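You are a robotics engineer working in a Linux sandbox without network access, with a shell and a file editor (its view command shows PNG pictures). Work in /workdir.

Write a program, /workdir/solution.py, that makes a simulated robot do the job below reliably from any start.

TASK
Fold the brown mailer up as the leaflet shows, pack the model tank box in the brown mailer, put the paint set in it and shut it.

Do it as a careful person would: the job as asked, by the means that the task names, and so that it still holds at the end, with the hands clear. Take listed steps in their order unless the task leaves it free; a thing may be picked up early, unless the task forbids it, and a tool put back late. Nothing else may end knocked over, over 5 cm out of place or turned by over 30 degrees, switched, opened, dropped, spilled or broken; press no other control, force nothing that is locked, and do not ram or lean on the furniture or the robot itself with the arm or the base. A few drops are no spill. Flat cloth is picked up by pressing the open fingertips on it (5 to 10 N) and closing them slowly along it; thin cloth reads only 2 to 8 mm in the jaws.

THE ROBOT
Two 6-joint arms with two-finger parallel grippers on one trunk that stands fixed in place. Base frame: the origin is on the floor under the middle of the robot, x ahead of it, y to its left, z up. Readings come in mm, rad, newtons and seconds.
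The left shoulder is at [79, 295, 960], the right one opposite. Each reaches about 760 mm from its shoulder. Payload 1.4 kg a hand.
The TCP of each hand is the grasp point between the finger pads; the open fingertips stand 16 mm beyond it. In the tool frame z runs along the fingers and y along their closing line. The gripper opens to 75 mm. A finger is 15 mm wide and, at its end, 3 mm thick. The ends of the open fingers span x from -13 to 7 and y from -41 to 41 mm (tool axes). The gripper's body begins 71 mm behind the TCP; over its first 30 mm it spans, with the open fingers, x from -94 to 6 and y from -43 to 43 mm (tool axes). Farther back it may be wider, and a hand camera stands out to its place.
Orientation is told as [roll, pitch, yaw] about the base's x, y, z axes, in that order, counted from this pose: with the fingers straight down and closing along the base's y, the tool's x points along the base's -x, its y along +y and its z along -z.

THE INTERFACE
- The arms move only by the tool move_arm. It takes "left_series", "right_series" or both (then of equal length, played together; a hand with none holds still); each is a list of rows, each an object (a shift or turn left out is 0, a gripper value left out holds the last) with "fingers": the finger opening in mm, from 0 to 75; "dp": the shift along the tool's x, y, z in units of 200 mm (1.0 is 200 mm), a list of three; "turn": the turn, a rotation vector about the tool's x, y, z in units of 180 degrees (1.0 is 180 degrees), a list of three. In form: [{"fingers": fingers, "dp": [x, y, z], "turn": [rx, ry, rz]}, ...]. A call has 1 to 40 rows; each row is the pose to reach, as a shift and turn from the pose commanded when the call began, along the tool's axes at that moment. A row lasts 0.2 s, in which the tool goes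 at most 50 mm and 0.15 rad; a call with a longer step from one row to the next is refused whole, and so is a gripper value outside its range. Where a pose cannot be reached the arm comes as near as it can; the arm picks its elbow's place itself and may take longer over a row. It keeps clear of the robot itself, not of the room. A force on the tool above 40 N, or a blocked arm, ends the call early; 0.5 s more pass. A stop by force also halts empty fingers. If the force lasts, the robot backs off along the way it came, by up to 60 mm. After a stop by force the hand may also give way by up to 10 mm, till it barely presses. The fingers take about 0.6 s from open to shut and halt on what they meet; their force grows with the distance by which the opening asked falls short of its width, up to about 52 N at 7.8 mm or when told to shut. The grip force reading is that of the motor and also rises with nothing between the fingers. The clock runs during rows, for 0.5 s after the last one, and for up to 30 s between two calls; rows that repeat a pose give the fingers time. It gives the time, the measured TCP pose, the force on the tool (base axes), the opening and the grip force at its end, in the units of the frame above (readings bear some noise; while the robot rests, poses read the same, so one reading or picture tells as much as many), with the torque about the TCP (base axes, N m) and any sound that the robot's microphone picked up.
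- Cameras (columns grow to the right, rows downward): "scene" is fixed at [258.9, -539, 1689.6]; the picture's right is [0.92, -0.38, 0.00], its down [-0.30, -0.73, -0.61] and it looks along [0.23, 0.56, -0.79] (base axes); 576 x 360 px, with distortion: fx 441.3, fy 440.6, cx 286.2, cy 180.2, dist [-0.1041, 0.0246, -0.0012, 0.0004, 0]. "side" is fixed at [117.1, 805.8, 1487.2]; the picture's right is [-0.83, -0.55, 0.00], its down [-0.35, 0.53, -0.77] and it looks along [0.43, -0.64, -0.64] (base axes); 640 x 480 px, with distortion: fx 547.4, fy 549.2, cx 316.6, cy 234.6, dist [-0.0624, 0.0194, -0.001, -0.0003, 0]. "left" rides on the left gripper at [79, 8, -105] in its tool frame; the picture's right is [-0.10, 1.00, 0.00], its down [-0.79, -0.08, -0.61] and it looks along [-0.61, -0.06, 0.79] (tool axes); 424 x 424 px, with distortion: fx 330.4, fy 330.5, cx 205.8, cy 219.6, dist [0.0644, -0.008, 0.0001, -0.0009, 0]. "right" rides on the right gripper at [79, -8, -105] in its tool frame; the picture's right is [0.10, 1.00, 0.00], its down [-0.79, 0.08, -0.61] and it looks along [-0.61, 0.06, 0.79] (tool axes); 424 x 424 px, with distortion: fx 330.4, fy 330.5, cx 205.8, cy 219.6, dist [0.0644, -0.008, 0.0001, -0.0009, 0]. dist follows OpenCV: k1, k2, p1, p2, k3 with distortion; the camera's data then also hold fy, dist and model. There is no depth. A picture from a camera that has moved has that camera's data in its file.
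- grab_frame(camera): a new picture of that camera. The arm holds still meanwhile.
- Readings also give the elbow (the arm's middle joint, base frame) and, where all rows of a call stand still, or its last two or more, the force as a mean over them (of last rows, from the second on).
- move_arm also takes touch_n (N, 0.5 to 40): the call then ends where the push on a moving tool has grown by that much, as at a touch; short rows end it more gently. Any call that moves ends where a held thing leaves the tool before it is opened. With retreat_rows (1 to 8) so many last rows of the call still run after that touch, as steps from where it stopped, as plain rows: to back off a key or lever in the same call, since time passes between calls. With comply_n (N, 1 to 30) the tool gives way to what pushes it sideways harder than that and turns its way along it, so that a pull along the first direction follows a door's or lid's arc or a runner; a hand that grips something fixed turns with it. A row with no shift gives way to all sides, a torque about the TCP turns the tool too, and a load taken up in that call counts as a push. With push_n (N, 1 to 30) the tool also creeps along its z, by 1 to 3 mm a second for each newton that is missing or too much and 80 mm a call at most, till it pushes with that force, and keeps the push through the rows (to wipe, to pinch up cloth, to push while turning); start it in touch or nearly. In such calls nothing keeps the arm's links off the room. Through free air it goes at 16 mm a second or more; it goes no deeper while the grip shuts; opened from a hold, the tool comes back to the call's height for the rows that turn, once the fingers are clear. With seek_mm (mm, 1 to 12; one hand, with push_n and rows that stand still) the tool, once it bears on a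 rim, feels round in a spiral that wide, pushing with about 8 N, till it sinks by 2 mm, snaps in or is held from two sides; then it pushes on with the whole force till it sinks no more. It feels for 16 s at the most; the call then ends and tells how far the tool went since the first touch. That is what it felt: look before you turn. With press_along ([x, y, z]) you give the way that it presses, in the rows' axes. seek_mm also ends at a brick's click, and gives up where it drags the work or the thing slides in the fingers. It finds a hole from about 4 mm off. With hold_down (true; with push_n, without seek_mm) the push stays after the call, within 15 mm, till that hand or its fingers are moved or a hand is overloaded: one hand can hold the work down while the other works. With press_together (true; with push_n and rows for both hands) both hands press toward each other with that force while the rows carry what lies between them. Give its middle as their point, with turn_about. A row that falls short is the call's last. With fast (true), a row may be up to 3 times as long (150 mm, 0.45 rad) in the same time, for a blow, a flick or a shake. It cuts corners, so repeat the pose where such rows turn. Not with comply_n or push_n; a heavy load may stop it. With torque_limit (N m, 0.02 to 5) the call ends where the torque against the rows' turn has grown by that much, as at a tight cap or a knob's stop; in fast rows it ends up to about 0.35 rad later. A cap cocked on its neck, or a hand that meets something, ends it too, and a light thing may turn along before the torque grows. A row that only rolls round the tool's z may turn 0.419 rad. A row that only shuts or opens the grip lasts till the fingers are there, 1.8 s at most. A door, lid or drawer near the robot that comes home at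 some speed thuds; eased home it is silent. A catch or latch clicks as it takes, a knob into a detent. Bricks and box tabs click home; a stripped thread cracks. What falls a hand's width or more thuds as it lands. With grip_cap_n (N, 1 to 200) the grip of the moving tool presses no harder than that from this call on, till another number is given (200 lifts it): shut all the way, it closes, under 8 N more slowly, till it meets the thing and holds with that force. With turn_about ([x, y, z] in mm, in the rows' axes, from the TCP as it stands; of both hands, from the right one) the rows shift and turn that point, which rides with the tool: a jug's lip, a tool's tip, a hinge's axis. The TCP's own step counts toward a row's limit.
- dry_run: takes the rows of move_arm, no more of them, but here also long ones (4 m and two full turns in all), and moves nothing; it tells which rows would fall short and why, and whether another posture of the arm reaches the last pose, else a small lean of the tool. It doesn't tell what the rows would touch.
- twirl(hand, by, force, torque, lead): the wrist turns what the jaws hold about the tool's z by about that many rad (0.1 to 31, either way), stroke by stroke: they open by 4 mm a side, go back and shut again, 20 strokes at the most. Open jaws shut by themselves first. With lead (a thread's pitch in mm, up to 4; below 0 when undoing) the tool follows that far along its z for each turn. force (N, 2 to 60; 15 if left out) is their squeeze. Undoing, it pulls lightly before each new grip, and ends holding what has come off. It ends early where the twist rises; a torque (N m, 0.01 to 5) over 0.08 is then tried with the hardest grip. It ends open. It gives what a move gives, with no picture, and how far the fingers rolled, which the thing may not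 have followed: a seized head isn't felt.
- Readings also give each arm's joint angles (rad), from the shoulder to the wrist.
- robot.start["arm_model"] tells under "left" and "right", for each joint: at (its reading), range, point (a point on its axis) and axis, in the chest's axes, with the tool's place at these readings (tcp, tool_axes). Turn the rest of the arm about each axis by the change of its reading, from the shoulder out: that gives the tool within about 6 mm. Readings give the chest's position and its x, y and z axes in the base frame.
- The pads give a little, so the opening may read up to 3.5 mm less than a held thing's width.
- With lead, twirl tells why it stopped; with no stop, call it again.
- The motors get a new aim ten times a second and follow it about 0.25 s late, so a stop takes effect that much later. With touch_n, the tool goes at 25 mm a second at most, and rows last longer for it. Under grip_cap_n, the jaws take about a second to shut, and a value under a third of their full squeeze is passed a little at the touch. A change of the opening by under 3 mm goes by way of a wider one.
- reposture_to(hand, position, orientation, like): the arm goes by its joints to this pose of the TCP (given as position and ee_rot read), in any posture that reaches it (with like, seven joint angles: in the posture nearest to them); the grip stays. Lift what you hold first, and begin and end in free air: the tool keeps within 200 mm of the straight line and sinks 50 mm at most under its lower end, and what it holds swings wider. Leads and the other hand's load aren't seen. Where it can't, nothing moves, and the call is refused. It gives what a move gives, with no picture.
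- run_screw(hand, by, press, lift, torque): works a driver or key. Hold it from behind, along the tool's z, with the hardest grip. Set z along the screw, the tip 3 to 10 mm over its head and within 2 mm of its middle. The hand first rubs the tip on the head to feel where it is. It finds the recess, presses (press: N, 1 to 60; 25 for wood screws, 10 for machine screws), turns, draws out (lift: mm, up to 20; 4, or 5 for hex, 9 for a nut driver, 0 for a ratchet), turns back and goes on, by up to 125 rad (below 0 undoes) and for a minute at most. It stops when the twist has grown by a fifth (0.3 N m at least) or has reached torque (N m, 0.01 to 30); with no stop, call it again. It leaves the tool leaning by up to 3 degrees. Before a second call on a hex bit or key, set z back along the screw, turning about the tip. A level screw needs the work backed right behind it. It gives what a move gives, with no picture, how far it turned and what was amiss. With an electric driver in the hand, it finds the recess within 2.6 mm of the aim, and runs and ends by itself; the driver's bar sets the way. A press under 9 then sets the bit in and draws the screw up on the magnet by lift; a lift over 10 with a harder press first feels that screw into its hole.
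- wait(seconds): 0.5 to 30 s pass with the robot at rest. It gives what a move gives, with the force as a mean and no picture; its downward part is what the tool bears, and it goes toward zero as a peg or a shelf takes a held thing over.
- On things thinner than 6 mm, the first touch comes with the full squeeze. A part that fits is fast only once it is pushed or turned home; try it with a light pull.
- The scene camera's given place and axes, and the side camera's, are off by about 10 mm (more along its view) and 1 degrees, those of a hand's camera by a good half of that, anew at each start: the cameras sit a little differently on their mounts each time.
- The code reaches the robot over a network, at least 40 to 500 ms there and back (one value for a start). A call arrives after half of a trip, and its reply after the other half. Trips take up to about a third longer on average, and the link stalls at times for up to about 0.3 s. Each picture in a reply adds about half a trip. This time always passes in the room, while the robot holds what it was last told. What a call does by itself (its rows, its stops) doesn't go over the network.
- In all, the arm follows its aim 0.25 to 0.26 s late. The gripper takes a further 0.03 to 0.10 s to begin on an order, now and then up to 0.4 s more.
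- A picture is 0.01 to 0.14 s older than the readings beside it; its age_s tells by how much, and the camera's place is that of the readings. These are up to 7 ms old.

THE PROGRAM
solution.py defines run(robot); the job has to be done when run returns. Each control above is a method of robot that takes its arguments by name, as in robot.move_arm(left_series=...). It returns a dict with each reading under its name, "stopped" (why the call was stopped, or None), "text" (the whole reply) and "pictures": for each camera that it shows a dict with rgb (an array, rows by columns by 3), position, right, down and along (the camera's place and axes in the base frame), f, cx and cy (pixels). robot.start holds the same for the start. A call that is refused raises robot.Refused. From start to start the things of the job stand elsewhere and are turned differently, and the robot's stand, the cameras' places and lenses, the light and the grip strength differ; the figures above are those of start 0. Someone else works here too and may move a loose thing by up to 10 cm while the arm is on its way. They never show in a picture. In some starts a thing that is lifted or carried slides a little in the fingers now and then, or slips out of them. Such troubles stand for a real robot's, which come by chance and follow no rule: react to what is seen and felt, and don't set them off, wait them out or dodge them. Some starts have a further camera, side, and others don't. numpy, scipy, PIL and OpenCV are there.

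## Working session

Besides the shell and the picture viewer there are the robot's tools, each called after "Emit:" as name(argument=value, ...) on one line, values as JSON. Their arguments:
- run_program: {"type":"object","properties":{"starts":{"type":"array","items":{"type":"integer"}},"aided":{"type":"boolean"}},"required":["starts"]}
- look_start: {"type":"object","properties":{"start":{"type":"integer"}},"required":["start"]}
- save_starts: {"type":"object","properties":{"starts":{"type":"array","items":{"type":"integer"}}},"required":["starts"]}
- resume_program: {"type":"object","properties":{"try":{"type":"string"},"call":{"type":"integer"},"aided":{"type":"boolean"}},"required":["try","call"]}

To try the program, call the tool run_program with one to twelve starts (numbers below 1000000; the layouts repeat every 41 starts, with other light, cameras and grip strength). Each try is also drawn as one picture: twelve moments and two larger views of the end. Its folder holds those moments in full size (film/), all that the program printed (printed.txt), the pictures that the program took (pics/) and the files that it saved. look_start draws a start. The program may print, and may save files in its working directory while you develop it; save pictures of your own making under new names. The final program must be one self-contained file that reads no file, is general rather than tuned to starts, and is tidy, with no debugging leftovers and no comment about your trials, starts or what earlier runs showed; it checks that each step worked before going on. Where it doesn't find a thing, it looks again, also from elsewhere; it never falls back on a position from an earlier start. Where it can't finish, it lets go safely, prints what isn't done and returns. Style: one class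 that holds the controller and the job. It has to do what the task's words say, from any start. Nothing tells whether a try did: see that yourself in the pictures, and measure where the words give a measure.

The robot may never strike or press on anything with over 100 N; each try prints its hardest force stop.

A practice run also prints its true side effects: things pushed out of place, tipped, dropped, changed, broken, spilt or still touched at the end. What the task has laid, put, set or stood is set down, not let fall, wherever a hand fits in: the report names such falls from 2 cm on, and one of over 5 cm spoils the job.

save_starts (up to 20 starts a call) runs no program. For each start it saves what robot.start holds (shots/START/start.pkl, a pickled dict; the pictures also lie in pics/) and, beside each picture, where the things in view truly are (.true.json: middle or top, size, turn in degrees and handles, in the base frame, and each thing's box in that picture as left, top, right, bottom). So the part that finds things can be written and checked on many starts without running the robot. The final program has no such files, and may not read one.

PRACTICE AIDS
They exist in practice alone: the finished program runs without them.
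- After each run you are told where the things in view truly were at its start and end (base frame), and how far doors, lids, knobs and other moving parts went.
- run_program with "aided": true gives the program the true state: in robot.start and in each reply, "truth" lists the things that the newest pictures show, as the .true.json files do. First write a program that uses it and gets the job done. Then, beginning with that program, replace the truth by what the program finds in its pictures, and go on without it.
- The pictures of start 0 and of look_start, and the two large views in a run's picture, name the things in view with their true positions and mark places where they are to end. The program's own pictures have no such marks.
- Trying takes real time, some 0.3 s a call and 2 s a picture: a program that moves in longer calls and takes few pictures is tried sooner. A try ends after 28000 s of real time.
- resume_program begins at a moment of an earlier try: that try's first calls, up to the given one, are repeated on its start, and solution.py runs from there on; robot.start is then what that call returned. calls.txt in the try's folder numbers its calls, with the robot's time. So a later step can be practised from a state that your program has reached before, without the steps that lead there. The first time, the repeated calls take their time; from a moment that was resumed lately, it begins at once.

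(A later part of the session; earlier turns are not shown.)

```bash
cd /workdir && cat src/f_pack.py src/g_steps.py
```

```text
    # ------------------------------------------------------------------ the contents

    def facing(self, hand, point):
        """A frame at the point with u towards the hand's shoulder."""
        way = (self.arms[hand]["points"][0] - point) * SIDE[hand]
        return self.side(hand, frame(turn(Z, np.degrees(np.arctan2(way[1], way[0]))), point))

    def ease_at(self, hand, name, spots):
        """The hand's ease at these spots on the thing, with regard to everything else."""
        pose = self.things.pop(name)
        ease = self.ease(hand, spots, slice(1, None))
        self.things[name] = pose
        return ease

    def choose_grasp(self, hand, name, shift=(0, 0, 0), least=0.0):
        """The frame (u along the thing) and the pitch at which the hand can take it across its middle, if any."""
        options = []
        for pitch in (20, 30, 10, 40):
            for flip in (0, 180):
                base = self.side(hand, frame(position=shift) @ self.things[name] @ frame(turn(Z, flip)))
                spots = [self.spot(base, z * Z, self.tilted(0, pitch), 75, POINT) for z in (4, 50)]
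                options.append((self.ease_at(hand, name, spots), base, pitch))
        ease, base, pitch = max(options, key=lambda option: option[0])
        return (base, pitch) if ease > least else None

    def pull_thing(self, hand, name, target):
        """Slides the thing to the target under two fingertips, set as near to its middle as the arm reaches."""
        pose, size = self.things[name], SIZE[name]
        toward = np.sign(carry(inverse(pose), self.arms[hand]["points"][0]))
        shift = target - pose[:3, 3]

        def spot(way, moved=0, rise=0, push=(0, 0, 0)):
            inset, pitch = way
            base = self.facing(hand, carry(pose, toward * np.maximum(size / 2 - inset, 0) * (1, 1, 0)) + moved * shift)
            return self.spot(base, (size[2] + rise) * Z, self.tilted(0, pitch), 14, POINT, base[:3, :3].T @ push)

        eases = {(inset, pitch): min(0.02, self.ease_at(hand, name, [spot((inset, pitch), *at) for at in ((0, 0), (0, 16), (1, 0))]))
                 for inset in (62, 35, 22, 16) for pitch in (22, 10, 28)}
        way = max(eases, key=eases.get)
        if self.solve(hand, spot(way).pose)[1] < 0.1 and pose[0, 3] > 550:
            return self.rake_thing(hand, name)
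        self.travel(**{hand: spot(way, 0, 16)})
        self.settle(hand)
        rise = self.land(hand, spot(way, push=-5 * Z))
        self.move(pace=12, rest=1, **{hand: spot(way, 1, rise, 2.4 * unit(shift) - 5 * Z)})
        self.lift_off(hand)
        self.things[name] = frame(pose[:3, :3], target)

    def rake_thing(self, hand, name):
        """Draws a far thing nearer with the hand on its side: one fingertip feels for the near face, the other presses on top."""
        pose, size = self.things[name], SIZE[name]
        toward = carry(inverse(pose), self.arms[hand]["points"][0])[:2]
        face = np.abs(toward).argmax()
        base = self.facing(hand, carry(pose, np.r_[np.sign(toward) * (size[:2] / 2 - 20 * (np.arange(2) != face)), 0]))
        out = base[:3, :3].T @ pose[:3, face] * np.sign(toward[face])
        way = 1 if out[1] > 0 else -1

        def spot(pitch, off, z, wider=0, drawn=0, pull=0, press=0):
            gap = (size[2] - 2.5) / (0.95 * polar(pitch)[1]) - 3
            return self.spot(base, off * out + (drawn, 0, z), self.tilted(108 * way, pitch), gap + wider, (2, way * gap / 2, 15.3),
                             (pull, 0, -press))

        pitch = max((36, 40, 44, 48, 52), key=lambda pitch: min(0, self.ease_at(hand, name, [spot(pitch, -4, 8)])))
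        self.travel(**{hand: spot(pitch, 16, 30, 6)})
        self.move(pace=8, **{hand: spot(pitch, 14, 9, 6)})
        self.settle(hand)
        self.move(pace=4, rest=1, **{hand: spot(pitch, -4, 9, 6)})
        self.move(pace=4, rest=1, **{hand: [spot(pitch, -4, 9), spot(pitch, -4, 2), spot(pitch, -4, 2, press=3)]})
        self.move(pace=6, **{hand: [spot(pitch, -4, 2, 0, 15, 1.2, 3), spot(pitch, -4, 2, 0, 110, 1.2, 3)]})
        self.lift_off(hand, 40)
        self.things[name] = frame(position=100 * base[:3, 0]) @ pose

    def pick(self, hand, name, base, pitch):
        length, width, height = SIZE[name]

        def spot(z, opening):
            return self.spot(base, z * Z, self.tilted(0, pitch), opening, POINT)

        self.travel(**{hand: spot(50, 75)})
        self.move(pace=12, **{hand: spot(30, 75)})
        self.settle(hand)
        self.move(pace=8, **{hand: spot(4, 75)})
        self.settle(hand)
        if self.tool(hand)[2, 3] - self.here(hand).pose[2, 3] > 8:
            raise Trouble(f"the {hand} hand came down on the {name}")
        for _ in range(3):
            opening = self.grip(hand, width - 9, cap=22, rest=4)
            if self.reading[hand + "_grip_force"] > 12:
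                break
        if abs(opening - width) > 6:
            raise Trouble(f"the {hand} hand missed the {name}")
        held = inverse(spot(4, 0).pose) @ self.things.pop(name)
        corners = [(u * (length - height) / 2, v * (width - height) / 2, height / 2) for u in np.linspace(-1, 1, 5) for v in (-1, 1)]
        self.load[hand] = np.c_[carry(held, corners), np.full(10, 0.7 * height)]
        self.carried[hand] = Carried(name, held, base, pitch)
        self.move(pace=10, **{hand: spot(45, width - 9)})

    def slide(self, hand):
        """How the tool has to be moved to make up for the thing's having slid between the fingers."""
        name, held = self.carried[hand][:2]
        if abs(self.reading[hand + "_opening"] - SIZE[name][1]) > 6:
            self.unload(hand)
            raise Trouble(f"the {name} slipped out of the {hand} hand")
        pose, misfit = self.fit_block(self.snap(hand), name, self.tool(hand) @ held, [1, 3, 5])
        return held @ inverse(pose) @ self.tool(hand) if misfit < 3.8 else np.eye(4)

    def unload(self, hand):
        self.load[hand] = np.zeros((0, 4))
        del self.carried[hand]

    def put(self, hand, base, point):
        """Lowers the carried thing until it stands at the point, and lets go."""
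        name, _, _, pitch = self.carried[hand]
        width, slide = SIZE[name][1], self.slide(hand)

        def spot(z, opening=width - 9, press=0):
            plain = self.spot(base, point + (z + 4) * Z, self.tilted(0, pitch), opening, POINT, -press * Z)
            return plain._replace(pose=plain.pose @ slide)

        rim = 74 - point[2] if point[2] else 20
        self.travel(**{hand: spot(rim + 10)})
        slide = self.slide(hand)
        self.move(**{hand: spot(rim)})
        self.settle(hand)
        self.move(pace=10, rest=1, **{hand: [spot(8), spot(-3, press=1.5)]})
        if point[2] and self.tool(hand)[2, 3] - self.here(hand).pose[2, 3] > 14:
            self.move(pace=12, **{hand: spot(rim + 10)})
            raise Trouble(f"the {name} does not go down into the mailer")
        self.grip(hand, width + 9, cap=200, rest=2)
        self.unload(hand)
        self.move(pace=12, **{hand: [spot(2, width + 9), spot(rim + 5, width + 9)]})

    # ------------------------------------------------------------------ the job, step by step

    def survey(self):
        """Finds the blank, the table and the two things, and calibrates the hands and cameras."""
        self.restart(slice(None), 0, UNCALIBRATED)
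        self.place(frame(position=(400, 0, TABLE)), 100)
        self.park(*HANDS)
        fixed = [self.snap(camera) for camera in self.cameras]
        shots = fixed + [self.snap(hand) for hand in HANDS]
        self.place(self.search(shots), 30)
        self.mark_room(self.table_edge(shots) - 20)
        shots += self.calibrate()
        self.restart(slice(0, 24), self.state[:24], 1e-5)
        for shot in fixed:
            self.fit_or_keep(shot, (10, 6), start=self.search([shot], 70))
        self.restart(slice(24, 36), self.state[24:36], 1e-5)
        self.mark_room(self.table_edge(shots))
        for name in SIZE:
            pose, misfit = min((self.see_thing(shot, name) for shot in shots), key=lambda found: found[1])
            if misfit < 6:
                self.things[name] = pose
        self.park(*HANDS)

    def resting_place(self, name):
        """Where the thing is out of the way of the folding."""
        if name == TANK:
            return np.array([max(self.edge + 130, 320), self.lane + 385, TABLE])
        ahead, aside = self.things[name][:2, 3]
        return np.array([max(ahead, self.site(0, 358, 60)[0, 3] + 275), min(aside, self.lane - 185), TABLE])

    def in_the_way(self, name):
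        """Whether the thing lies where the fingers work, or where the blank will sweep as it is turned."""
        zones = [(14, 225, 55), (20, 302, 35), (14, -225, 55), (140, -185, 55), (-20, -45, 280 if abs(self.spin_left()) > 50 else 0)]
        place = self.things[name][:2, 3] - self.site(0, 358, 60)[:2, 3]
        return any(np.linalg.norm(place - zone[:2]) < zone[2] + np.hypot(*SIZE[name][:2]) / 2 for zone in zones)

    def make_room(self):
        for name, hand in PACKER.items():
            if name in self.things and not self.in_the_way(name):
                continue
            self.find_thing(name)
            for _ in range(3):
                target = self.resting_place(name)
                if self.in_the_way(name) and np.linalg.norm(target - self.things[name][:3, 3]) > 20:
                    self.pull_thing(hand, name, target)
                    self.find_thing(name)
            self.park(hand)

    def spin_left(self):
        return np.degrees(rotvec(self.site(-90, 388, 60)[:3, :3] @ self.box()[:3, :3].T))[2]

    def lay_out(self):
        """Brings the blank to where both hands reach it, with its lid away from the robot."""
        site = self.site(-90, 388, 60)
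        for tried in range(8):
            spin = self.spin_left()
            if max(abs(spin) / 4, np.linalg.norm(self.box()[:3, 3] - site[:3, 3]) / 10) < 1 + tried / 4:
                return self.park(*HANDS)
            target = site
            if abs(spin) > 50:
                aside = np.array([max(335, self.edge + 80), self.lane - 45, TABLE])
                there = np.linalg.norm(self.box()[:3, 3] - aside) < 50
                target = frame(turn(Z, there * np.clip(spin, -50, 50)) @ self.box()[:3, :3], aside)
            self.drag(target)
            hand = "right" if self.lane < 0 else "left"
            self.park(OTHER[hand])
            self.look(hand)
        raise Trouble("the blank does not come round")

    def raise_front(self):
        if self.fold("front") > 45:
            return
        hand = "right" if self.lane < 0 else "left"
        for _ in range(7):
            if self.fold("front") > 17:
                break
            self.pry_front(hand)
            if not self.check(self.snap(hand), "front"):
                self.look(hand, "front")
        else:
            raise Trouble("the front wall does not stay up")
        self.look(hand, "front")
        self.swing_front(hand, self.site(-100 if hand == "right" else -92, 358, 60))
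        self.look(hand, "front")
        self.park(*HANDS)
        if self.fold("front") < 45:
            raise Trouble("the front wall fell back")

    def take_front(self, hand):
        """Takes hold of the front wall; if that is turned too far away, the other hand first turns it back."""
        if min(self.solve(hand, self.on_front(hand, rise=rise).pose)[1] for rise in (0, 75)) < 0.15:
            other = OTHER[hand]
            self.park(hand)
            self.hold_front(other)
            self.carry_to(other, self.site(-90, 372, 65))
            self.drop_front(other)
            self.look(other)
            self.park(other)
        self.hold_front(hand)

    def bring(self, holder, target, *folds):
        """The holder takes the mailer to the target by its front wall and keeps hold of it."""
        self.take_front(holder)
        self.carry_to(holder, target)
        self.look(OTHER[holder], *folds)

    def raise_back(self):
        if self.fold("back") < 20:
            self.bring("left", self.site(-100, 358, 60))
            self.take_wing()
            self.drop_front("left")
            self.look("left")
            self.lift_back()
            self.look("right", "back")
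            if self.fold("back") < 20:
                raise Trouble("the back wall fell back")
        for force in (22, 24.5, 27):
            if self.fold("back") < 82.5:
                self.press_back(force)
                self.look("right", "back")
        if self.fold("back") < 72:
            raise Trouble("the back wall does not stay up")

    def fold_ear(self, hand, wall):
        name = f"{hand} {wall} ear"
        for _ in range(4):
            if self.fold(name) > 74:
                return
            if wall == "front":
                self.stroke_ear(hand, wall, (0, 45, 2, 0), 170)
            elif self.fold(name) < 35:
                self.stroke_ear(hand, wall, (-90, 52, 8, -25), 115)
            else:
                self.stroke_ear(hand, wall, (12, 46, 24, -6), 170)
            self.look(hand, name, *["back"] * (hand == "right"))
        if self.fold(name) <= 74:
            raise Trouble(f"the {name} does not stay in")

    def close_side(self, hand):
        holder, side = OTHER[hand], hand + " side"
        if hand not in self.clicked or self.fold(hand + " outer") < 78:
            self.latched.discard(hand)
            ears = [f"{hand} back ear", f"{hand} front ear"] * (self.fold(hand + " outer") < 25)
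            self.bring(holder, self.site(-90, 372, 65), *ears)
            for name in ears:
                self.fold_ear(hand, name.split()[1])
            for tried in range(3):
                self.clicked.discard(hand)
                if hand == "right":
                    self.nudge_back()
                    self.look(hand, "back")
                self.roll_side(hand)
                self.look(hand, side)
                if hand not in self.clicked and self.fold(hand + " outer") > 78:
                    self.seat_side(hand, 25)
                    self.look(hand, side)
                if self.fold(hand + " outer") > 78 and (hand in self.clicked or tried and self.fold(hand + " top") > 78):
                    break
            else:
                raise Trouble(f"the {side} does not latch")
            self.drop_front(holder)
        self.park(holder)
        self.seat_side(hand, 3)
        self.look(hand, side)
        if self.fold(hand + " outer") < 78:
            raise Trouble(f"the {side} sprang open")
        self.latched.add(hand)
        for name, degrees in (("outer", 89), ("top", 86), ("inner", 95), ("front ear", 89), ("back ear", 89)):
            self.expect(f"{hand} {name}", degrees, 1)

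    def lies_inside(self, name, height):
        """Looks into the mailer from above."""
        hand = PACKER[name]
        self.travel(**{hand: self.within_reach(hand, self.spot(self.side(hand), (45, -8, 150), self.tilted(0, 5, 6), 75))})
        shot, size = self.snap(hand), SIZE[name]
        floor = (np.abs(carry(inverse(self.box()), CELLS)[..., :2]) < (80, 48)).all(-1)
        return self.plan(shot, self.coloured(shot, name), height + size[2])[floor].sum() * CELL ** 2 > 0.12 * size[0] * size[1]

    def packing_site(self, hand, name):
        """The mailer's pose for packing: its side towards the hand, and its lid clear of the arm that reaches for the thing."""
        place, shoulder = self.site(0, 385, 90)[:3, 3], self.arms[hand]["points"][0]
        if name in self.things:
            passing = np.interp(place[0], *np.c_[shoulder, self.things[name][:3, 3]][:2])
            place[1] += SIDE[hand] * np.clip(215 - SIDE[hand] * (place[1] - passing), 0, 70)
        return self.side(hand, self.facing(hand, place)) @ frame(turn(Z, SIDE[hand] * 8))

    def pack(self, name, height):
        hand = PACKER[name]
        self.park(OTHER[hand])
        if name in self.taken and self.lies_inside(name, height):
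            return
        self.take_front(hand)
        self.carry_to(hand, self.packing_site(hand, name))
        self.drop_front(hand)
        self.look(hand)
        for _ in range(6):
            self.find_thing(name)
            grasp = self.choose_grasp(hand, name)
            if grasp:
                break
            place = self.things[name][:3, 3]
            way = (self.resting_place(name) if name == TANK else (440, min(place[1], self.lane - 175), TABLE)) - place
            part = next((part for part in (0.4, 0.6, 0.8) if self.choose_grasp(hand, name, part * way, 0.15)), 1.0)
            self.pull_thing(hand, name, place + part * way)
        else:
            raise Trouble(f"the {name} cannot be taken where it lies")
        self.taken.add(name)
        self.pick(hand, name, *grasp)
        self.put(hand, self.side(hand), np.array([0, 1, height]))
        self.look(hand)
        if not self.lies_inside(name, height):
            raise Trouble(f"the {name} does not lie in the mailer")

    def close_wing(self, hand):
        holder, name = OTHER[hand], hand + " wing"
        self.park(hand)
        self.bring(holder, self.site(-90 - 8 * SIDE[hand], 378, 62, np.clip(self.lane + 20, 0, 85) * (hand == "right")))
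        for _ in range(4):
            self.look(hand, "lid", name, high=True)
            if self.fold(name) > 84:
                break
            self.fold_wing(hand)
        else:
            raise Trouble(f"the {name} does not stay in")
        self.drop_front(holder)
        self.look(hand)

    def shut(self):
        if self.fold("lid") < 30:
            self.park("right")
            self.look("left")
            self.hold_side("left")
            for _ in range(3):
                self.look("right", "lid", "tuck", high=True)
                if self.fold("tuck") > 42:
                    break
                self.bend_tuck("right")
            else:
                raise Trouble("the tuck does not stay bent")
            self.lift_off("left", 25)
        for _ in range(4):
            down = self.fold("lid") > 58
            if down:
                self.press_lid("right")
            else:
                self.shut_lid("right")
            self.look("right", "closure", high=True)
            if down and self.fold("back") + self.fold("lid") > 168:
                return
        raise Trouble("the lid does not stay down")

    def let_go(self):
        """Sets down what is carried, opens the fingers and takes the hands up and away."""
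        for hand in HANDS:
            try:
                if hand in self.carried:
                    self.put(hand, self.carried[hand].origin, np.zeros(3))
                self.leave(hand)
                self.grip(hand, min(75, max(self.opening[hand], self.reading[hand + "_opening"] + 22)), cap=200, rest=2)
                for _ in range(2):
                    if self.gaps(hand, self.joints[hand], self.opening[hand])[:3].min() < 25:
                        self.move(pace=15, **{hand: self.here(hand, 45 * Z)})
            except Trouble as trouble:
                print(f"While letting go: {trouble}")
        for hand in HANDS:
            try:
                self.park(hand)
            except Trouble as trouble:
                print(f"While letting go: {trouble}")

    def attempt(self, title, step, hand, folds):
        """Runs a step; after trouble it lets go, looks at the folds that the step touches, and tries again."""
        for tried in range(4):
            try:
                if self.carried:
                    raise Trouble("a hand is not free")
                if tried and hand:
                    self.look(hand, *folds, high="closure" in folds)
                    self.park(hand)
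                step()
                return True
            except (Trouble, self.robot.Refused) as trouble:
                print(f"Could not {title} yet: {trouble}")
                self.let_go()
        return False

    def run(self):
        steps = [("find the mailer", self.survey, None, []),
                 ("make room", self.make_room, None, []),
                 ("lay the blank out", self.lay_out, "left", []),
                 ("raise the front wall", self.raise_front, "right", ["front"]),
                 ("raise the back wall", self.raise_back, "right", ["front", "back", "right wing"])]
        steps += [(f"close the {hand} side", partial(self.close_side, hand), hand,
                   [f"{hand} side"] + ["front", "back"] * (hand == "right") + [f"{hand} back ear", f"{hand} front ear"])
                  for hand in ("right", "left")]
        steps += [(f"pack the {name}", partial(self.pack, name, height), PACKER[name], [])
                  for name, height in ((TANK, CARD), (PAINTS, CARD + SIZE[TANK][2]))]
        steps += [(f"fold the {hand} wing", partial(self.close_wing, hand), hand, []) for hand in HANDS]
        steps += [("shut the lid", self.shut, "right", ["closure"])]
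        for k, step in enumerate(steps):
            if not self.attempt(*step):
                print("Not done: " + "; ".join(title for title, *_ in steps[k:]) + ".")
                return
        self.let_go()
        print("The mailer is folded, packed and shut.")
```

```bash
cd /workdir && cat src/e_job.py src/e_look.py
```

```text
    # ------------------------------------------------------------------ small moves

    @staticmethod
    def tilted(yaw, pitch, roll=0, swing=0):
        """Tool axes: fingers down and the camera `yaw` degrees from +u; the wrist then leant to +u, to -v, swung about z."""
        return turn(Z, swing) @ turn(U, roll) @ turn(V, pitch) @ turn(Z, yaw) @ np.diag([1.0, -1.0, -1.0])

    @staticmethod
    def flap(along, radius, degrees, outside=0.0):
        """A point of a panel folded that far, in its crease's frame, and the way that folds it further."""
        c, s = polar(degrees)
        return np.array([along, radius * c + outside * s, CARD / 2 + radius * s - outside * c]), np.array([0, -s, c])

    def supposing(self, **folds):
        """The panels' poses if these creases stood at these angles."""
        kept = self.state.copy()
        for name, degrees in folds.items():
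            self.state[FOLDS.start + self.index[name.replace("_", " ")] - 1] = np.radians(degrees)
        poses, self.state = self.panel_poses(), kept
        return poses

    def outside(self, hand, name, u, v, depth, folds, base=None):
        """A point off the panel's outer face (u, v as on the blank, u towards the hand) and its inward normal."""
        pose = inverse(self.side(hand) if base is None else base) @ self.supposing(**folds)[self.index[name]]
        return carry(pose, (SIDE[hand] * u, v, -depth)), pose[:3, 2]

    def mark_room(self, edge):
        """Notes the table's front edge, and keeps the arms off the leaflet, which leans at the back beside the blank."""
        beside = self.box()[1, 3]
        self.edge, self.lane = edge, np.clip(beside, -105, 90)
        foot = frame(turn(V, 36), (edge + 305, beside + 400, TABLE))
        self.obstacles = [(foot @ frame(position=(50, 0, 165)), (50, 290, 165))]

    def site(self, yaw, nearest, margin, rightward=0):
        """A place for the mailer, no nearer to the robot than `nearest` and `margin` behind the table's edge."""
        lane = self.lane - rightward
        return frame(turn(Z, yaw + 0.04 * lane), (max(nearest, self.edge + margin), lane, TABLE))

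    def park(self, *hands):
        self.travel(**{hand: Spot(frame(turn(Z, SIDE[hand] * 60) @ DOWN, (300, -SIDE[hand] * 300, 940)), 75, np.zeros(6))
                       for hand in hands})

    def hold_down(self, hand, u, v, pitch, opening, swing=0):
        """Pins the card to the table with both open fingertips."""
        base, rotation = self.side(hand), self.tilted(0, pitch, 0, swing)
        self.travel(**{hand: self.spot(base, (u, v, 25), rotation, opening, POINT)})
        self.land(hand, self.spot(base, (u, v, CARD), rotation, opening, POINT, -11 * Z))

    def ease(self, hand, spots, clear_of=slice(2, 3)):
        """Above zero if the hand reaches all these spots and keeps clear there (of the room, or of what else gaps tells)."""
        found = [self.solve(hand, spot.pose) for spot in spots]
        clear = min(self.gaps(hand, joints, spots[0].opening)[clear_of].min() for joints, _ in found)
        return min(min(margin for _, margin in found) - 0.15, (clear - 8) / 80, 0.2)

    def check_grip(self, hand, what, cap=200):
        """Gives the fingers time to shut on a single layer of card, and shuts them anew if they hold it too weakly."""
        for _ in range(3):
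            if self.reading[hand + "_opening"] < 6:
                if self.reading[hand + "_grip_force"] > min(cap, 40) * 0.6:
                    break
                self.grip(hand, 8, cap)
            self.grip(hand, 0, cap, rest=3)
        if not 0.8 < self.reading[hand + "_opening"] < 6:
            raise Trouble(f"the {hand} hand missed {what}")

    def lift_off(self, hand, rise=30):
        self.leave(hand, self.here(hand, rise * Z))

    def drag(self, target):
        """Slides and turns the blank to the target under the fingertips of both hands, set far apart but over the table."""
        now = self.box()
        spin = np.degrees(rotvec(target[:3, :3] @ now[:3, :3].T))[2]
        poses = [frame(turn(Z, part * spin) @ now[:3, :3], now[:3, 3] + part * (target - now)[:3, 3]) for part in np.linspace(0, 1, 5)]
        for ahead in (0, 15, 30, 45, 60):
            spans = {hand: poses[2][:3, :3].T @ (ahead, -SIDE[hand] * np.sqrt(100 ** 2 - ahead ** 2), CARD) for hand in HANDS}
            places = {hand: np.array([carry(pose, spans[hand]) for pose in poses]) for hand in HANDS}
            if min(place[:, 0].min() for place in places.values()) > self.edge + 30:
                break
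        pulls = {hand: 3.8 * np.gradient(places[hand], axis=0) for hand in HANDS}
        pulls = {hand: pull / np.maximum(np.linalg.norm(pull, axis=1, keepdims=True) / 3.8, 2) for hand, pull in pulls.items()}

        def spot(hand, k, swing, rise=0, push=(0, 0, 0)):
            base = self.side(hand, frame(turn(Z, SIDE[hand] * -swing - 90), places[hand][k]))
            return self.spot(base, rise * Z, self.tilted(0, 28), 30, POINT, base[:3, :3].T @ push)

        swings = {hand: max((0, 20, 40, 60), key=lambda swing: self.ease(hand, [spot(hand, k, swing) for k in (0, 4)]))
                  for hand in HANDS}
        self.travel(**{hand: spot(hand, 0, swings[hand], 22) for hand in HANDS})
        for hand in HANDS:
            places[hand] += Z * self.land(hand, spot(hand, 0, swings[hand], push=-8 * Z))
        stages = range(5)
        for _ in range(2):
            self.move(pace=12, rest=1, **{hand: [spot(hand, k, swings[hand], 0, pulls[hand][k] - 8 * Z) for k in stages] for hand in HANDS})
            misses = {hand: (carry(self.tool(hand), POINT) - places[hand][4]) * (1, 1, 0) for hand in HANDS}
            if max(map(np.linalg.norm, misses.values())) < 5:
                break
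            stages, pulls = [4], {hand: pulls[hand] - 0.12 * misses[hand] for hand in HANDS}
        self.move(pace=15, **{hand: [self.here(hand)] * 2 + [self.here(hand, 30 * Z)] for hand in HANDS})
        self.place(target, 10)

    # ------------------------------------------------------------------ the long walls

    def pry_front(self, hand):
        """One fingertip pins the base behind the crease, the other presses on the front wall's edge and rolls it up."""
        crease, point, span = self.crease("front", SIDE[hand] * -V), np.array([35, -8, CARD]), WALL + 8
        pitch = 10 if self.fold("front") < 8 else 35

        def spot(roll, opening, gap, press=12, rise=0):
            return self.spot(crease, point + rise * Z, self.tilted(0, pitch, roll), opening, near_pad(gap), -press * Z)

        self.travel(**{hand: spot(-3, 75, 75, 0, 20 + self.fold("front") / 2)})
        self.settle(hand)
        point[2] += self.land(hand, spot(-3, 75, 75))
        self.move(cap=13, rest=3, **{hand: spot(-3, span - 22, span - 2)})
        gap = self.reading[hand + "_opening"]
        roll = max([26] + [roll for roll in range(28, 42, 2) if self.solve(hand, spot(roll, 75, gap).pose)[1] > 0.24])
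        self.move(**{hand: spot(roll, span - 22, gap)})
        self.move(rest=2, cap=200, **{hand: spot(roll - 6, 75, gap, 0)})
        self.move(pace=15, **{hand: spot(10, 75, span, 0, 35)})
        self.expect("front", self.fold("front") + 6, 5)

    def swing_front(self, hand, target):
        """The far pad swings the front wall up by its edge; the hand grips it, slides the blank home and bends it far in."""
        crease, start = self.crease("front", SIDE[hand] * -V), self.fold("front")
        shallow = min(14, self.flap(0, WALL, start, 1.5)[0][2] - 7)

        def at_edge(degrees, force=0, squeeze=0, shift=(0, 0, 0)):
            point, onward = self.flap(38, WALL, degrees, 1.5)
            depth = np.interp(degrees, (40, 70), (shallow, 30)) * np.r_[0, polar(78)]
            return self.spot(crease, point - depth + shift, self.tilted(0, 35, -12), 45, far_pad(45),
                             force * onward + squeeze * np.cross(U, onward))

        def gripping(degrees, gap=3, opening=0, push=(0, 0, 0), radius=30):
            point = self.flap(38, radius, degrees, 1.5)[0]
            return self.spot(crease, point, self.tilted(0, 35, degrees - 90), opening, far_pad(gap), push)

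        self.hold_down(OTHER[hand], 45, 4, 38, 62)
        self.travel(**{hand: at_edge(start, shift=(0, 10, 22))})
        self.move(pace=10, **{hand: at_edge(start, shift=(0, 7, 0))})
        self.settle(hand)
        self.move(rest=2, **{hand: at_edge(start, squeeze=3)})
        self.move(pace=8, **{hand: [at_edge(a, 3.5 * min(1, (a - start) / 25), np.interp(a, (35, 60), (3, 0)))
                                    for a in np.linspace(start, 70, 7)]})
        self.move(pace=8, rest=3, **{hand: [gripping(78, 25, 25, -3 * V), gripping(78, 10, 10, -2 * V), gripping(78)]})
        self.check_grip(hand, "the front wall")
        self.lift_off(OTHER[hand])
        self.park(OTHER[hand])
        self.move(pace=10, **{hand: gripping(96)})
        self.place(target, 8)
        crease = self.crease("front", SIDE[hand] * -V)
        self.move(pace=15, **{hand: gripping(96)})
        bends = [gripping(degrees, push=-5 * Z) for degrees in (105, 115, 121, 127, 133)]
        self.move(pace=10, rest=1, **{hand: [spot for spot in bends if self.solve(hand, spot.pose)[1] > 0.14]})
        self.move(pace=10, **{hand: [gripping(degrees, push=-2 * Z) for degrees in (110, 92)]})
        self.grip(hand, 36, rest=2)
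        self.move(**{hand: gripping(92, 3, 36, radius=85)})
        self.expect("front", 66, 8)

    def take_wing(self):
        """The left hand tips the blank up by its front wall, and the right one takes the lid's wing between its fingers."""
        crease = self.crease("right wing", -U)

        def under(v, z, gap=45, opening=45):
            return self.spot(crease, (-12, v, z), self.tilted(0, 20, WING - 90), opening, far_pad(gap))

        self.travel(right=under(72, 28))
        self.move(pace=10, right=under(66, 5), left=self.on_front("left", rise=1, roll=6))
        self.settle("right")
        self.move(pace=6, right=[under(46, 5), under(38, 7), under(29, 11)])
        self.move(pace=6, left=self.on_front("left", press=7))
        self.move(pace=8, cap=14, rest=5, right=[under(28, 14, 20, 20), under(29, 15, 3, 0)])
        self.check_grip("right", "the lid's wing", 14)
        self.expect("right wing", WING, 8)

    def lift_back(self):
        """The right hand lifts the lid by its wing until the back wall's crease has given."""
        def holding(back, lid, force, wing=WING):
            poses = self.supposing(back=back, lid=lid)
            spot = self.spot(self.crease("right wing", -U - Z, poses), self.flap(-12, 33, wing, 1.5)[0],
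                             self.tilted(0, 20 - 0.66 * back, wing - 90), 0, far_pad(3))
            return spot._replace(wrench=np.r_[force * poses[self.index["back"]][:3, 2], 0, 0, 0])

        self.hold_down("left", 68, -8, 39, 52, -12)
        self.move(pace=15, right=[holding(back, min(back / 3, 8), min(1.6, back / 20)) for back in np.linspace(8, 84, 9)])
        self.move(pace=15, right=[holding(82, 8, 1.4, 5), holding(80, 8, 1.2, -18), holding(70, 5, 1, 3), holding(46, 0, 0, 16)])
        self.grip("right", 30, cap=200, rest=2)
        self.move(right=Spot(self.here("right").pose @ frame(position=-45 * Z), 30, np.zeros(6)))
        self.lift_off("left")
        self.expect("back", 42, 10)
        self.expect("right wing", 0, 6)

    def behind_lid(self, degrees, radius=111, pitch=62, force=0, inward=0, along=62, gap=0):
        """The right hand's shut fingers at the outer face of the back wall or the lid, pushing it on and towards its crease."""
        point, onward = self.flap(along, radius, degrees, 2 + gap + 12 * max(0, polar(degrees)[0]))
        return self.spot(self.crease("back", -V), point, self.tilted(-90, pitch), 0, (7, 0, 15),
                         force * onward + inward * np.cross(U, onward))

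    def press_back(self, force):
        """Pushes the back wall over and presses it far down, so that it springs back to nearly upright."""
        start = self.fold("back")
        self.hold_down("left", 165, 0, 41, 75)
        beside = self.behind_lid(start, 128, 72, along=155, gap=14)
        self.travel(right=beside._replace(pose=frame(position=30 * Z) @ beside.pose))
        self.move(pace=15, right=[beside, self.behind_lid(start, 128, 72, along=70, gap=14)])
        self.move(pace=12, right=[self.behind_lid(*row) for row in np.linspace((start, 128, 72, 0, 0, 70), (100, 114, 64, 2.3, 1.5, 64), 6)])
        down = [(116, 110, 58, 2.6, 1.5), (130, 100, 50, 3, 1.5), (138, 80, 42, 3.8, 2.5), (144, 60, 35, 7, 3.5), (150, 52, 35, 13, 4.5)]
        self.move(pace=10, right=[self.behind_lid(*row) for row in down])
        for extra in (-6, -3, 0):
            self.move(pace=10, rest=1, right=self.behind_lid(154, 51, 35, force + extra, 0.34 * (force + extra)))
        up = [(146, 52, 35, 6, 2), (138, 55, 38, 2.5, 1), (125, 58, 45, 1.5), (110, 66, 54, 0.8), (95, 72, 62), (80, 75, 62),
              (80, 85, 62, 0, 0, 150, 10)]
        self.move(pace=12, right=[self.behind_lid(*row) for row in up])
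        self.lift_off("left")
        self.expect("back", 86, 6)
        for hand in HANDS:
            self.expect(f"{hand} back ear", -20, 10)

    def nudge_back(self):
        """Brings the back wall as far forward as its crease will keep it."""
        start = self.fold("back")
        self.travel(right=self.behind_lid(start, along=150, gap=16))
        self.move(pace=15, right=[self.behind_lid(start, gap=16)] + [self.behind_lid(b, force=0.5) for b in (85, 101)]
                  + [self.behind_lid(84, gap=10), self.behind_lid(84, along=150, gap=12)])
        self.expect("back", 86, 3)

    def on_front(self, hand, gap=3, opening=0, press=0, rise=0, roll=0):
        """The hand astride the front wall; with a roll, the mailer is tipped up about that hand's side."""
        base = self.side(hand) @ frame(position=88 * U) @ frame(turn(V, roll), (0, 0, rise)) @ frame(position=-88 * U)
        point = (38, -49.5 + min(4, gap - 3), CARD if self.fold(hand + " outer") < 45 else 26)
        return self.spot(base, point, self.tilted(0, 38), opening, far_pad(gap), -press * Z)

    def hold_front(self, hand):
        """Stands the front wall upright between the fingers, which from then on hold the whole mailer."""
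        self.travel(**{hand: self.on_front(hand, 52, 52, rise=75)})
        self.move(pace=15, **{hand: self.on_front(hand, 52, 52, rise=15)})
        self.settle(hand)
        press = 6 if self.fold(hand + " outer") < 45 else 0
        self.move(pace=8, rest=1, **{hand: self.on_front(hand, 52, 52, rise=-press / 2)})
        self.move(pace=4, cap=200, rest=3, **{hand: [self.on_front(hand, gap, gap, press) for gap in (52, 40, 30, 20, 12)]
                                              + [self.on_front(hand, press=press)]})
        self.check_grip(hand, "the front wall")
        self.expect("front", 90, 2)

    def carry_to(self, hand, target):
        """The hand that holds the front wall slides the mailer to the target."""
        self.move(**{hand: self.on_front(hand, rise=3)})
        self.place(target, 5)
        self.move(pace=15, **{hand: self.on_front(hand, rise=3)})
        self.settle(hand)
        self.set_down(hand)

    def set_down(self, hand):
        """The hand that holds the front wall presses the mailer on the table."""
        self.move(pace=8, rest=1, **{hand: self.on_front(hand, rise=-4)})
        self.move(rest=1, **{hand: self.on_front(hand, press=6)})

    def drop_front(self, hand):
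        self.leave(hand)
        self.grip(hand, 24, rest=2)
        self.lift_off(hand, 80)
        self.expect("front", 87 if self.fold("right outer") > 78 else 66, 4)

    # ------------------------------------------------------------------ the sides

    def stroke_ear(self, hand, wall, tilt, end):
        """The shut fingers stroke the ear round, low down, and go back the way they came."""
        base, name = self.side(hand), f"{hand} {wall} ear"
        start, rest = self.fold(name), 0.53 * end

        def spot(degrees, force=0, gap=0, shift=(0, 0, 0)):
            point, onward = self.outside(hand, name, np.interp(degrees, (20, 60), (126, 124)), 65 if wall == "back" else -65,
                                         gap + 2 + 3 * abs(polar(degrees)[1]), {name: degrees})
            return self.spot(base, np.r_[point[:2], 16.5] + shift, self.tilted(*tilt), 0, (3, 0, 15), force * onward * (1, 1, 0))

        self.travel(**{hand: spot(start, gap=14, shift=(30, 0, 20))})
        self.move(pace=12, **{hand: spot(start, gap=14)})
        self.settle(hand)
        self.move(pace=10, rest=1, **{hand: [spot(degrees, np.interp(degrees - start, (0, 20, 190), (0, 1, 1.8)))
                                             for degrees in np.linspace(start, end, int((end - start) / 18) + 2)]})
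        back = [spot(degrees, force) for degrees, force in np.linspace((end - 15, 0.8), (rest - 12, 0), 4)]
        self.move(pace=12, **{hand: back + [spot(rest - 20, 0, 5, (25, 0, 20))]})
        self.expect(name, rest, 10)

    def roll_side(self, hand):
        """Sweeps the side flap up and over the ears, then pinches it and draws it down until its tab clicks."""
        crease, holder = self.crease(hand + " outer", -U), OTHER[hand]
        held = inverse(self.tool(holder)) @ self.box()

        def spot(point, axis=90, gap=0, opening=None, push=(0, 0, 0)):
            return self.spot(crease, point, self.tilted(0, 25, axis - 90), gap if opening is None else opening,
                             (2, gap / 2 + 2, 15.3), push)

        def flap(outer, top, inner, radius):
            folds = {hand + " outer": outer, hand + " top": top, hand + " inner": inner}
            return self.outside(hand, hand + " inner", 156 + radius, -10, 0, folds, crease)

        def curled(outer, gap=0, shift=(0, 0, 0)):
            point, onward = self.flap(10, 46, outer, 1.5 + gap)
            return self.spot(crease, point + shift, self.tilted(0, 25, -33), 70, (2, -35, 15.3), (gap == 0) * 1.5 * onward)

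        start = self.fold(hand + " outer")
        if start > 30:
            self.travel(**{hand: curled(start, 10, (0, 25, 38))})
            self.move(pace=12, **{hand: [curled(start, 10)] + [curled(outer) for outer in np.linspace(start, 89, 4)]})
        else:
            self.travel(**{hand: spot((10, 142, 30), 40)})
            self.move(pace=10, **{hand: spot((10, 140, 10.5), 40), holder: self.on_front(holder, rise=2, roll=6.5)})
            self.settle(hand)
            self.move(pace=8, **{hand: spot((10, 116, 10.5), 40)})
            self.set_down(holder)
            self.place(self.tool(holder) @ held, 3)
            crease, sweep = self.crease(hand + " outer", -U), []
            for folds in ((15, 6, 6), (40, 10, 10), (65, 14, 14), (86, 20, 20), (88, 40, 38), (88, 55, 45)):
                point, onward = flap(*folds, 42)
                if sum(folds) < 53:
                    point = flap(*folds, 60)[0] - 20 * np.r_[0, polar(53)]
                sweep.append(spot(point, np.clip(sum(folds) - 30, 40, 90), 70 * (sum(folds) > 160), push=0.7 * onward))
            self.move(pace=15, **{hand: sweep})
        down = [flap(90, 90, inner, radius)[0] for inner, radius in ((30, 45), (45, 48), (57, 52), (65, 55))]
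        self.move(pace=10, rest=1, **{hand: [spot(point, gap=min(70, 1 - point[1])) for point in down]})
        self.move(pace=4, rest=5, cap=200, **{hand: [spot((10, -22, 10), gap=23), spot((10, -10, 12), gap=9, opening=0)]})
        for squeeze, height, forces in ((8, 6, (4, 8, 11)), (12, 4, (15, 19))):
            if hand not in self.clicked:
                self.grip(hand, 0, cap=squeeze, rest=2)
                self.move(pace=3, rest=2, **{hand: [spot((10, -10, height), gap=9, opening=0, push=-force * Z) for force in forces]})
        self.leave(hand)
        self.grip(hand, 28, cap=200, rest=2)
        self.lift_off(hand, 85)
        for name, degrees in (("outer", 90), ("top", 80), ("inner", 98), ("front ear", 90), ("back ear", 90)):
            self.expect(f"{hand} {name}", degrees, 5)

    def seat_side(self, hand, pitch):
        """Presses the rolled side's top strip level, with the fingers' flat ends if the hand has room to stand upright."""
        base, rotation, at = self.side(hand), self.tilted(0, pitch, 14 * (pitch < 10)), (6 * (pitch > 10), 0, 15.3)
        self.travel(**{hand: self.spot(base, (84, -8, 82), rotation, 0, at)})
        self.settle(hand)
        self.land(hand, self.spot(base, (84, -8, 64), rotation, 0, at, -14 * Z))
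        self.lift_off(hand)

    # ------------------------------------------------------------------ looking

    def within_reach(self, hand, spot):
        """The spot, raised or drawn towards the middle of the hand's range until the arm is at ease there."""
        way = np.array([350, -SIDE[hand] * 170, max(880, spot.pose[2, 3])]) - spot.pose[:3, 3]
        best = (-np.inf, spot)
        for shift in [part * way + rise * Z for rise in (0, 45) for part in np.linspace(0, 1, 9)]:
            nearer = spot._replace(pose=frame(position=shift) @ spot.pose)
            joints, margin = self.solve(hand, nearer.pose)
            ease = min(300 * (margin - 0.15), self.gaps(hand, joints, spot.opening)[1:3].min() - 30)
            if ease > 0:
                return nearer
            best = max(best, (ease, nearer), key=lambda option: option[0])
        return best[1]

    def fit_or_keep(self, shot, *how, least=0.38, **more):
        """Fits the model to the picture, but leaves it as it was unless the picture bears the result out."""
        kept = self.state.copy(), self.spread.copy()
        if self.fit(shot, *how, **more) > least:
            return True
        self.state, self.spread = kept
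        return False

    def check(self, shot, *folds):
        """Measures the mailer anew; the named folds may have gone anywhere, the others may have crept from their known angles."""
        self.place(self.box(), 8)
        for panel, degrees in zip(self.panels[1:], self.known):
            fast = panel.name.split()[0] in self.latched and not panel.name.endswith("wing")
            self.expect(panel.name, degrees, 1 if fast or abs(degrees) < 5 else 4)
        courses, least = [COURSES[name] for name in folds], 0.52 if "closure" in folds else 0.38
        if not (self.fit_or_keep(shot, (30, 18, 10, 6), courses, least=least)
                or self.fit_or_keep(shot, (18, 10, 6), courses, self.search([shot], 70), least=least)):
            return False
        for course in courses:
            self.known[[self.index[name] - 1 for name in course]] = [self.fold(name) for name in course]
        return True

    def look(self, hand, *folds, high=False):
        """Measures the mailer from the hand's side; if it is not there, searches the table and looks again."""
        shots = []
        for lofty in (high, True, high):
            if shots:
                self.place(self.search(shots + [self.snap(camera) for camera in self.cameras]), 20)
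            point, tilt = ((165, -40, 225), (0, 33, 10)) if lofty else ((120, -20, 110), (0, 10, 10))
            off = SIDE[hand] * ((np.degrees(self.state[POSE][2]) + 270) % 360 - 180)
            base = self.side(hand, frame(turn(Z, SIDE[hand] * np.clip(off, -40, 12) * (abs(off) < 50) - 90), self.box()[:3, 3]))
            self.travel(**{hand: self.within_reach(hand, self.spot(base, point, self.tilted(*tilt), 75))})
            shots.append(self.snap(hand))
            if self.check(shots[-1], *folds):
                return shots[-1]
        raise Trouble("the mailer is not to be seen")

    def calibrate(self):
        """Each hand looks at the flat blank from several postures, which gives its joint zeros and its camera's mount."""
        base = frame(turn(Z, -90), np.clip(self.box()[:3, 3], (340, -60, TABLE), (440, 80, TABLE)))
        views = [((110, 0, 120), 0, 10, 15), ((95, -10, 90), -80, 15, 15), ((110, 20, 80), 0, 35, -25),
                 ((110, 0, 90), -45, 5, 35), ((100, 30, 110), 30, 30, 25)]
        shots = []
        for n, (point, *angles) in enumerate(views):
            self.travel(**{hand: self.within_reach(hand, self.spot(self.side(hand, base), point, self.tilted(*angles), 75))
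                           for hand in HANDS})
            for hand in HANDS:
                shot = self.snap(hand)
                self.learn_fingertips(shot)
                if (n > 1 and self.fit_or_keep(shot, (20, 12, 6))
                        or self.fit_or_keep(shot, (25, 15, 8, 5), start=self.search([shot], 100 if n == 0 else 45))):
                    shots.append(shot)
        if min(sum(shot["camera"] == hand for shot in shots) for hand in HANDS) < 4:
            raise Trouble("the hands' cameras do not agree on the blank")
        return shots

    def view(self, hand, point):
        base = self.facing(hand, point)
        spots = [self.spot(base, (75 + 4 * (pitch - 12), 0, 115), self.tilted(0, pitch), 75) for pitch in (12, 20, 4, 28, -4, 36, -12)]
        self.travel(**{hand: self.within_reach(hand, max(spots, key=lambda spot: min(0.05, self.ease(hand, [spot]))))})
        return self.snap(hand)

    def likely_places(self, name):
        """Where to look for the thing: where it was last seen, where the fixed cameras see it, and all over the table."""
        if name in self.things:
            yield self.things[name][:3, 3]
        for camera in self.cameras:
            pose = self.see_thing(self.snap(camera), name)[0]
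            if pose is not None:
                yield pose[:3, 3]
        for ahead, aside in ((150, 280), (380, 200), (150, 60), (400, 0)):
            yield np.array([self.edge + ahead, self.lane - SIDE[PACKER[name]] * aside, TABLE])

    def find_thing(self, name):
        """Measures the thing on the table from close by."""
        for place in self.likely_places(name):
            for _ in range(2):
                pose, misfit = self.see_thing(self.view(PACKER[name], place), name)
                if pose is None:
                    break
                self.things[name] = pose
                if misfit < 1.6 and np.linalg.norm(pose[:3, 3] - place) < 60:
                    return
                place = pose[:3, 3]
        raise Trouble(f"the {name} is not to be seen")
```

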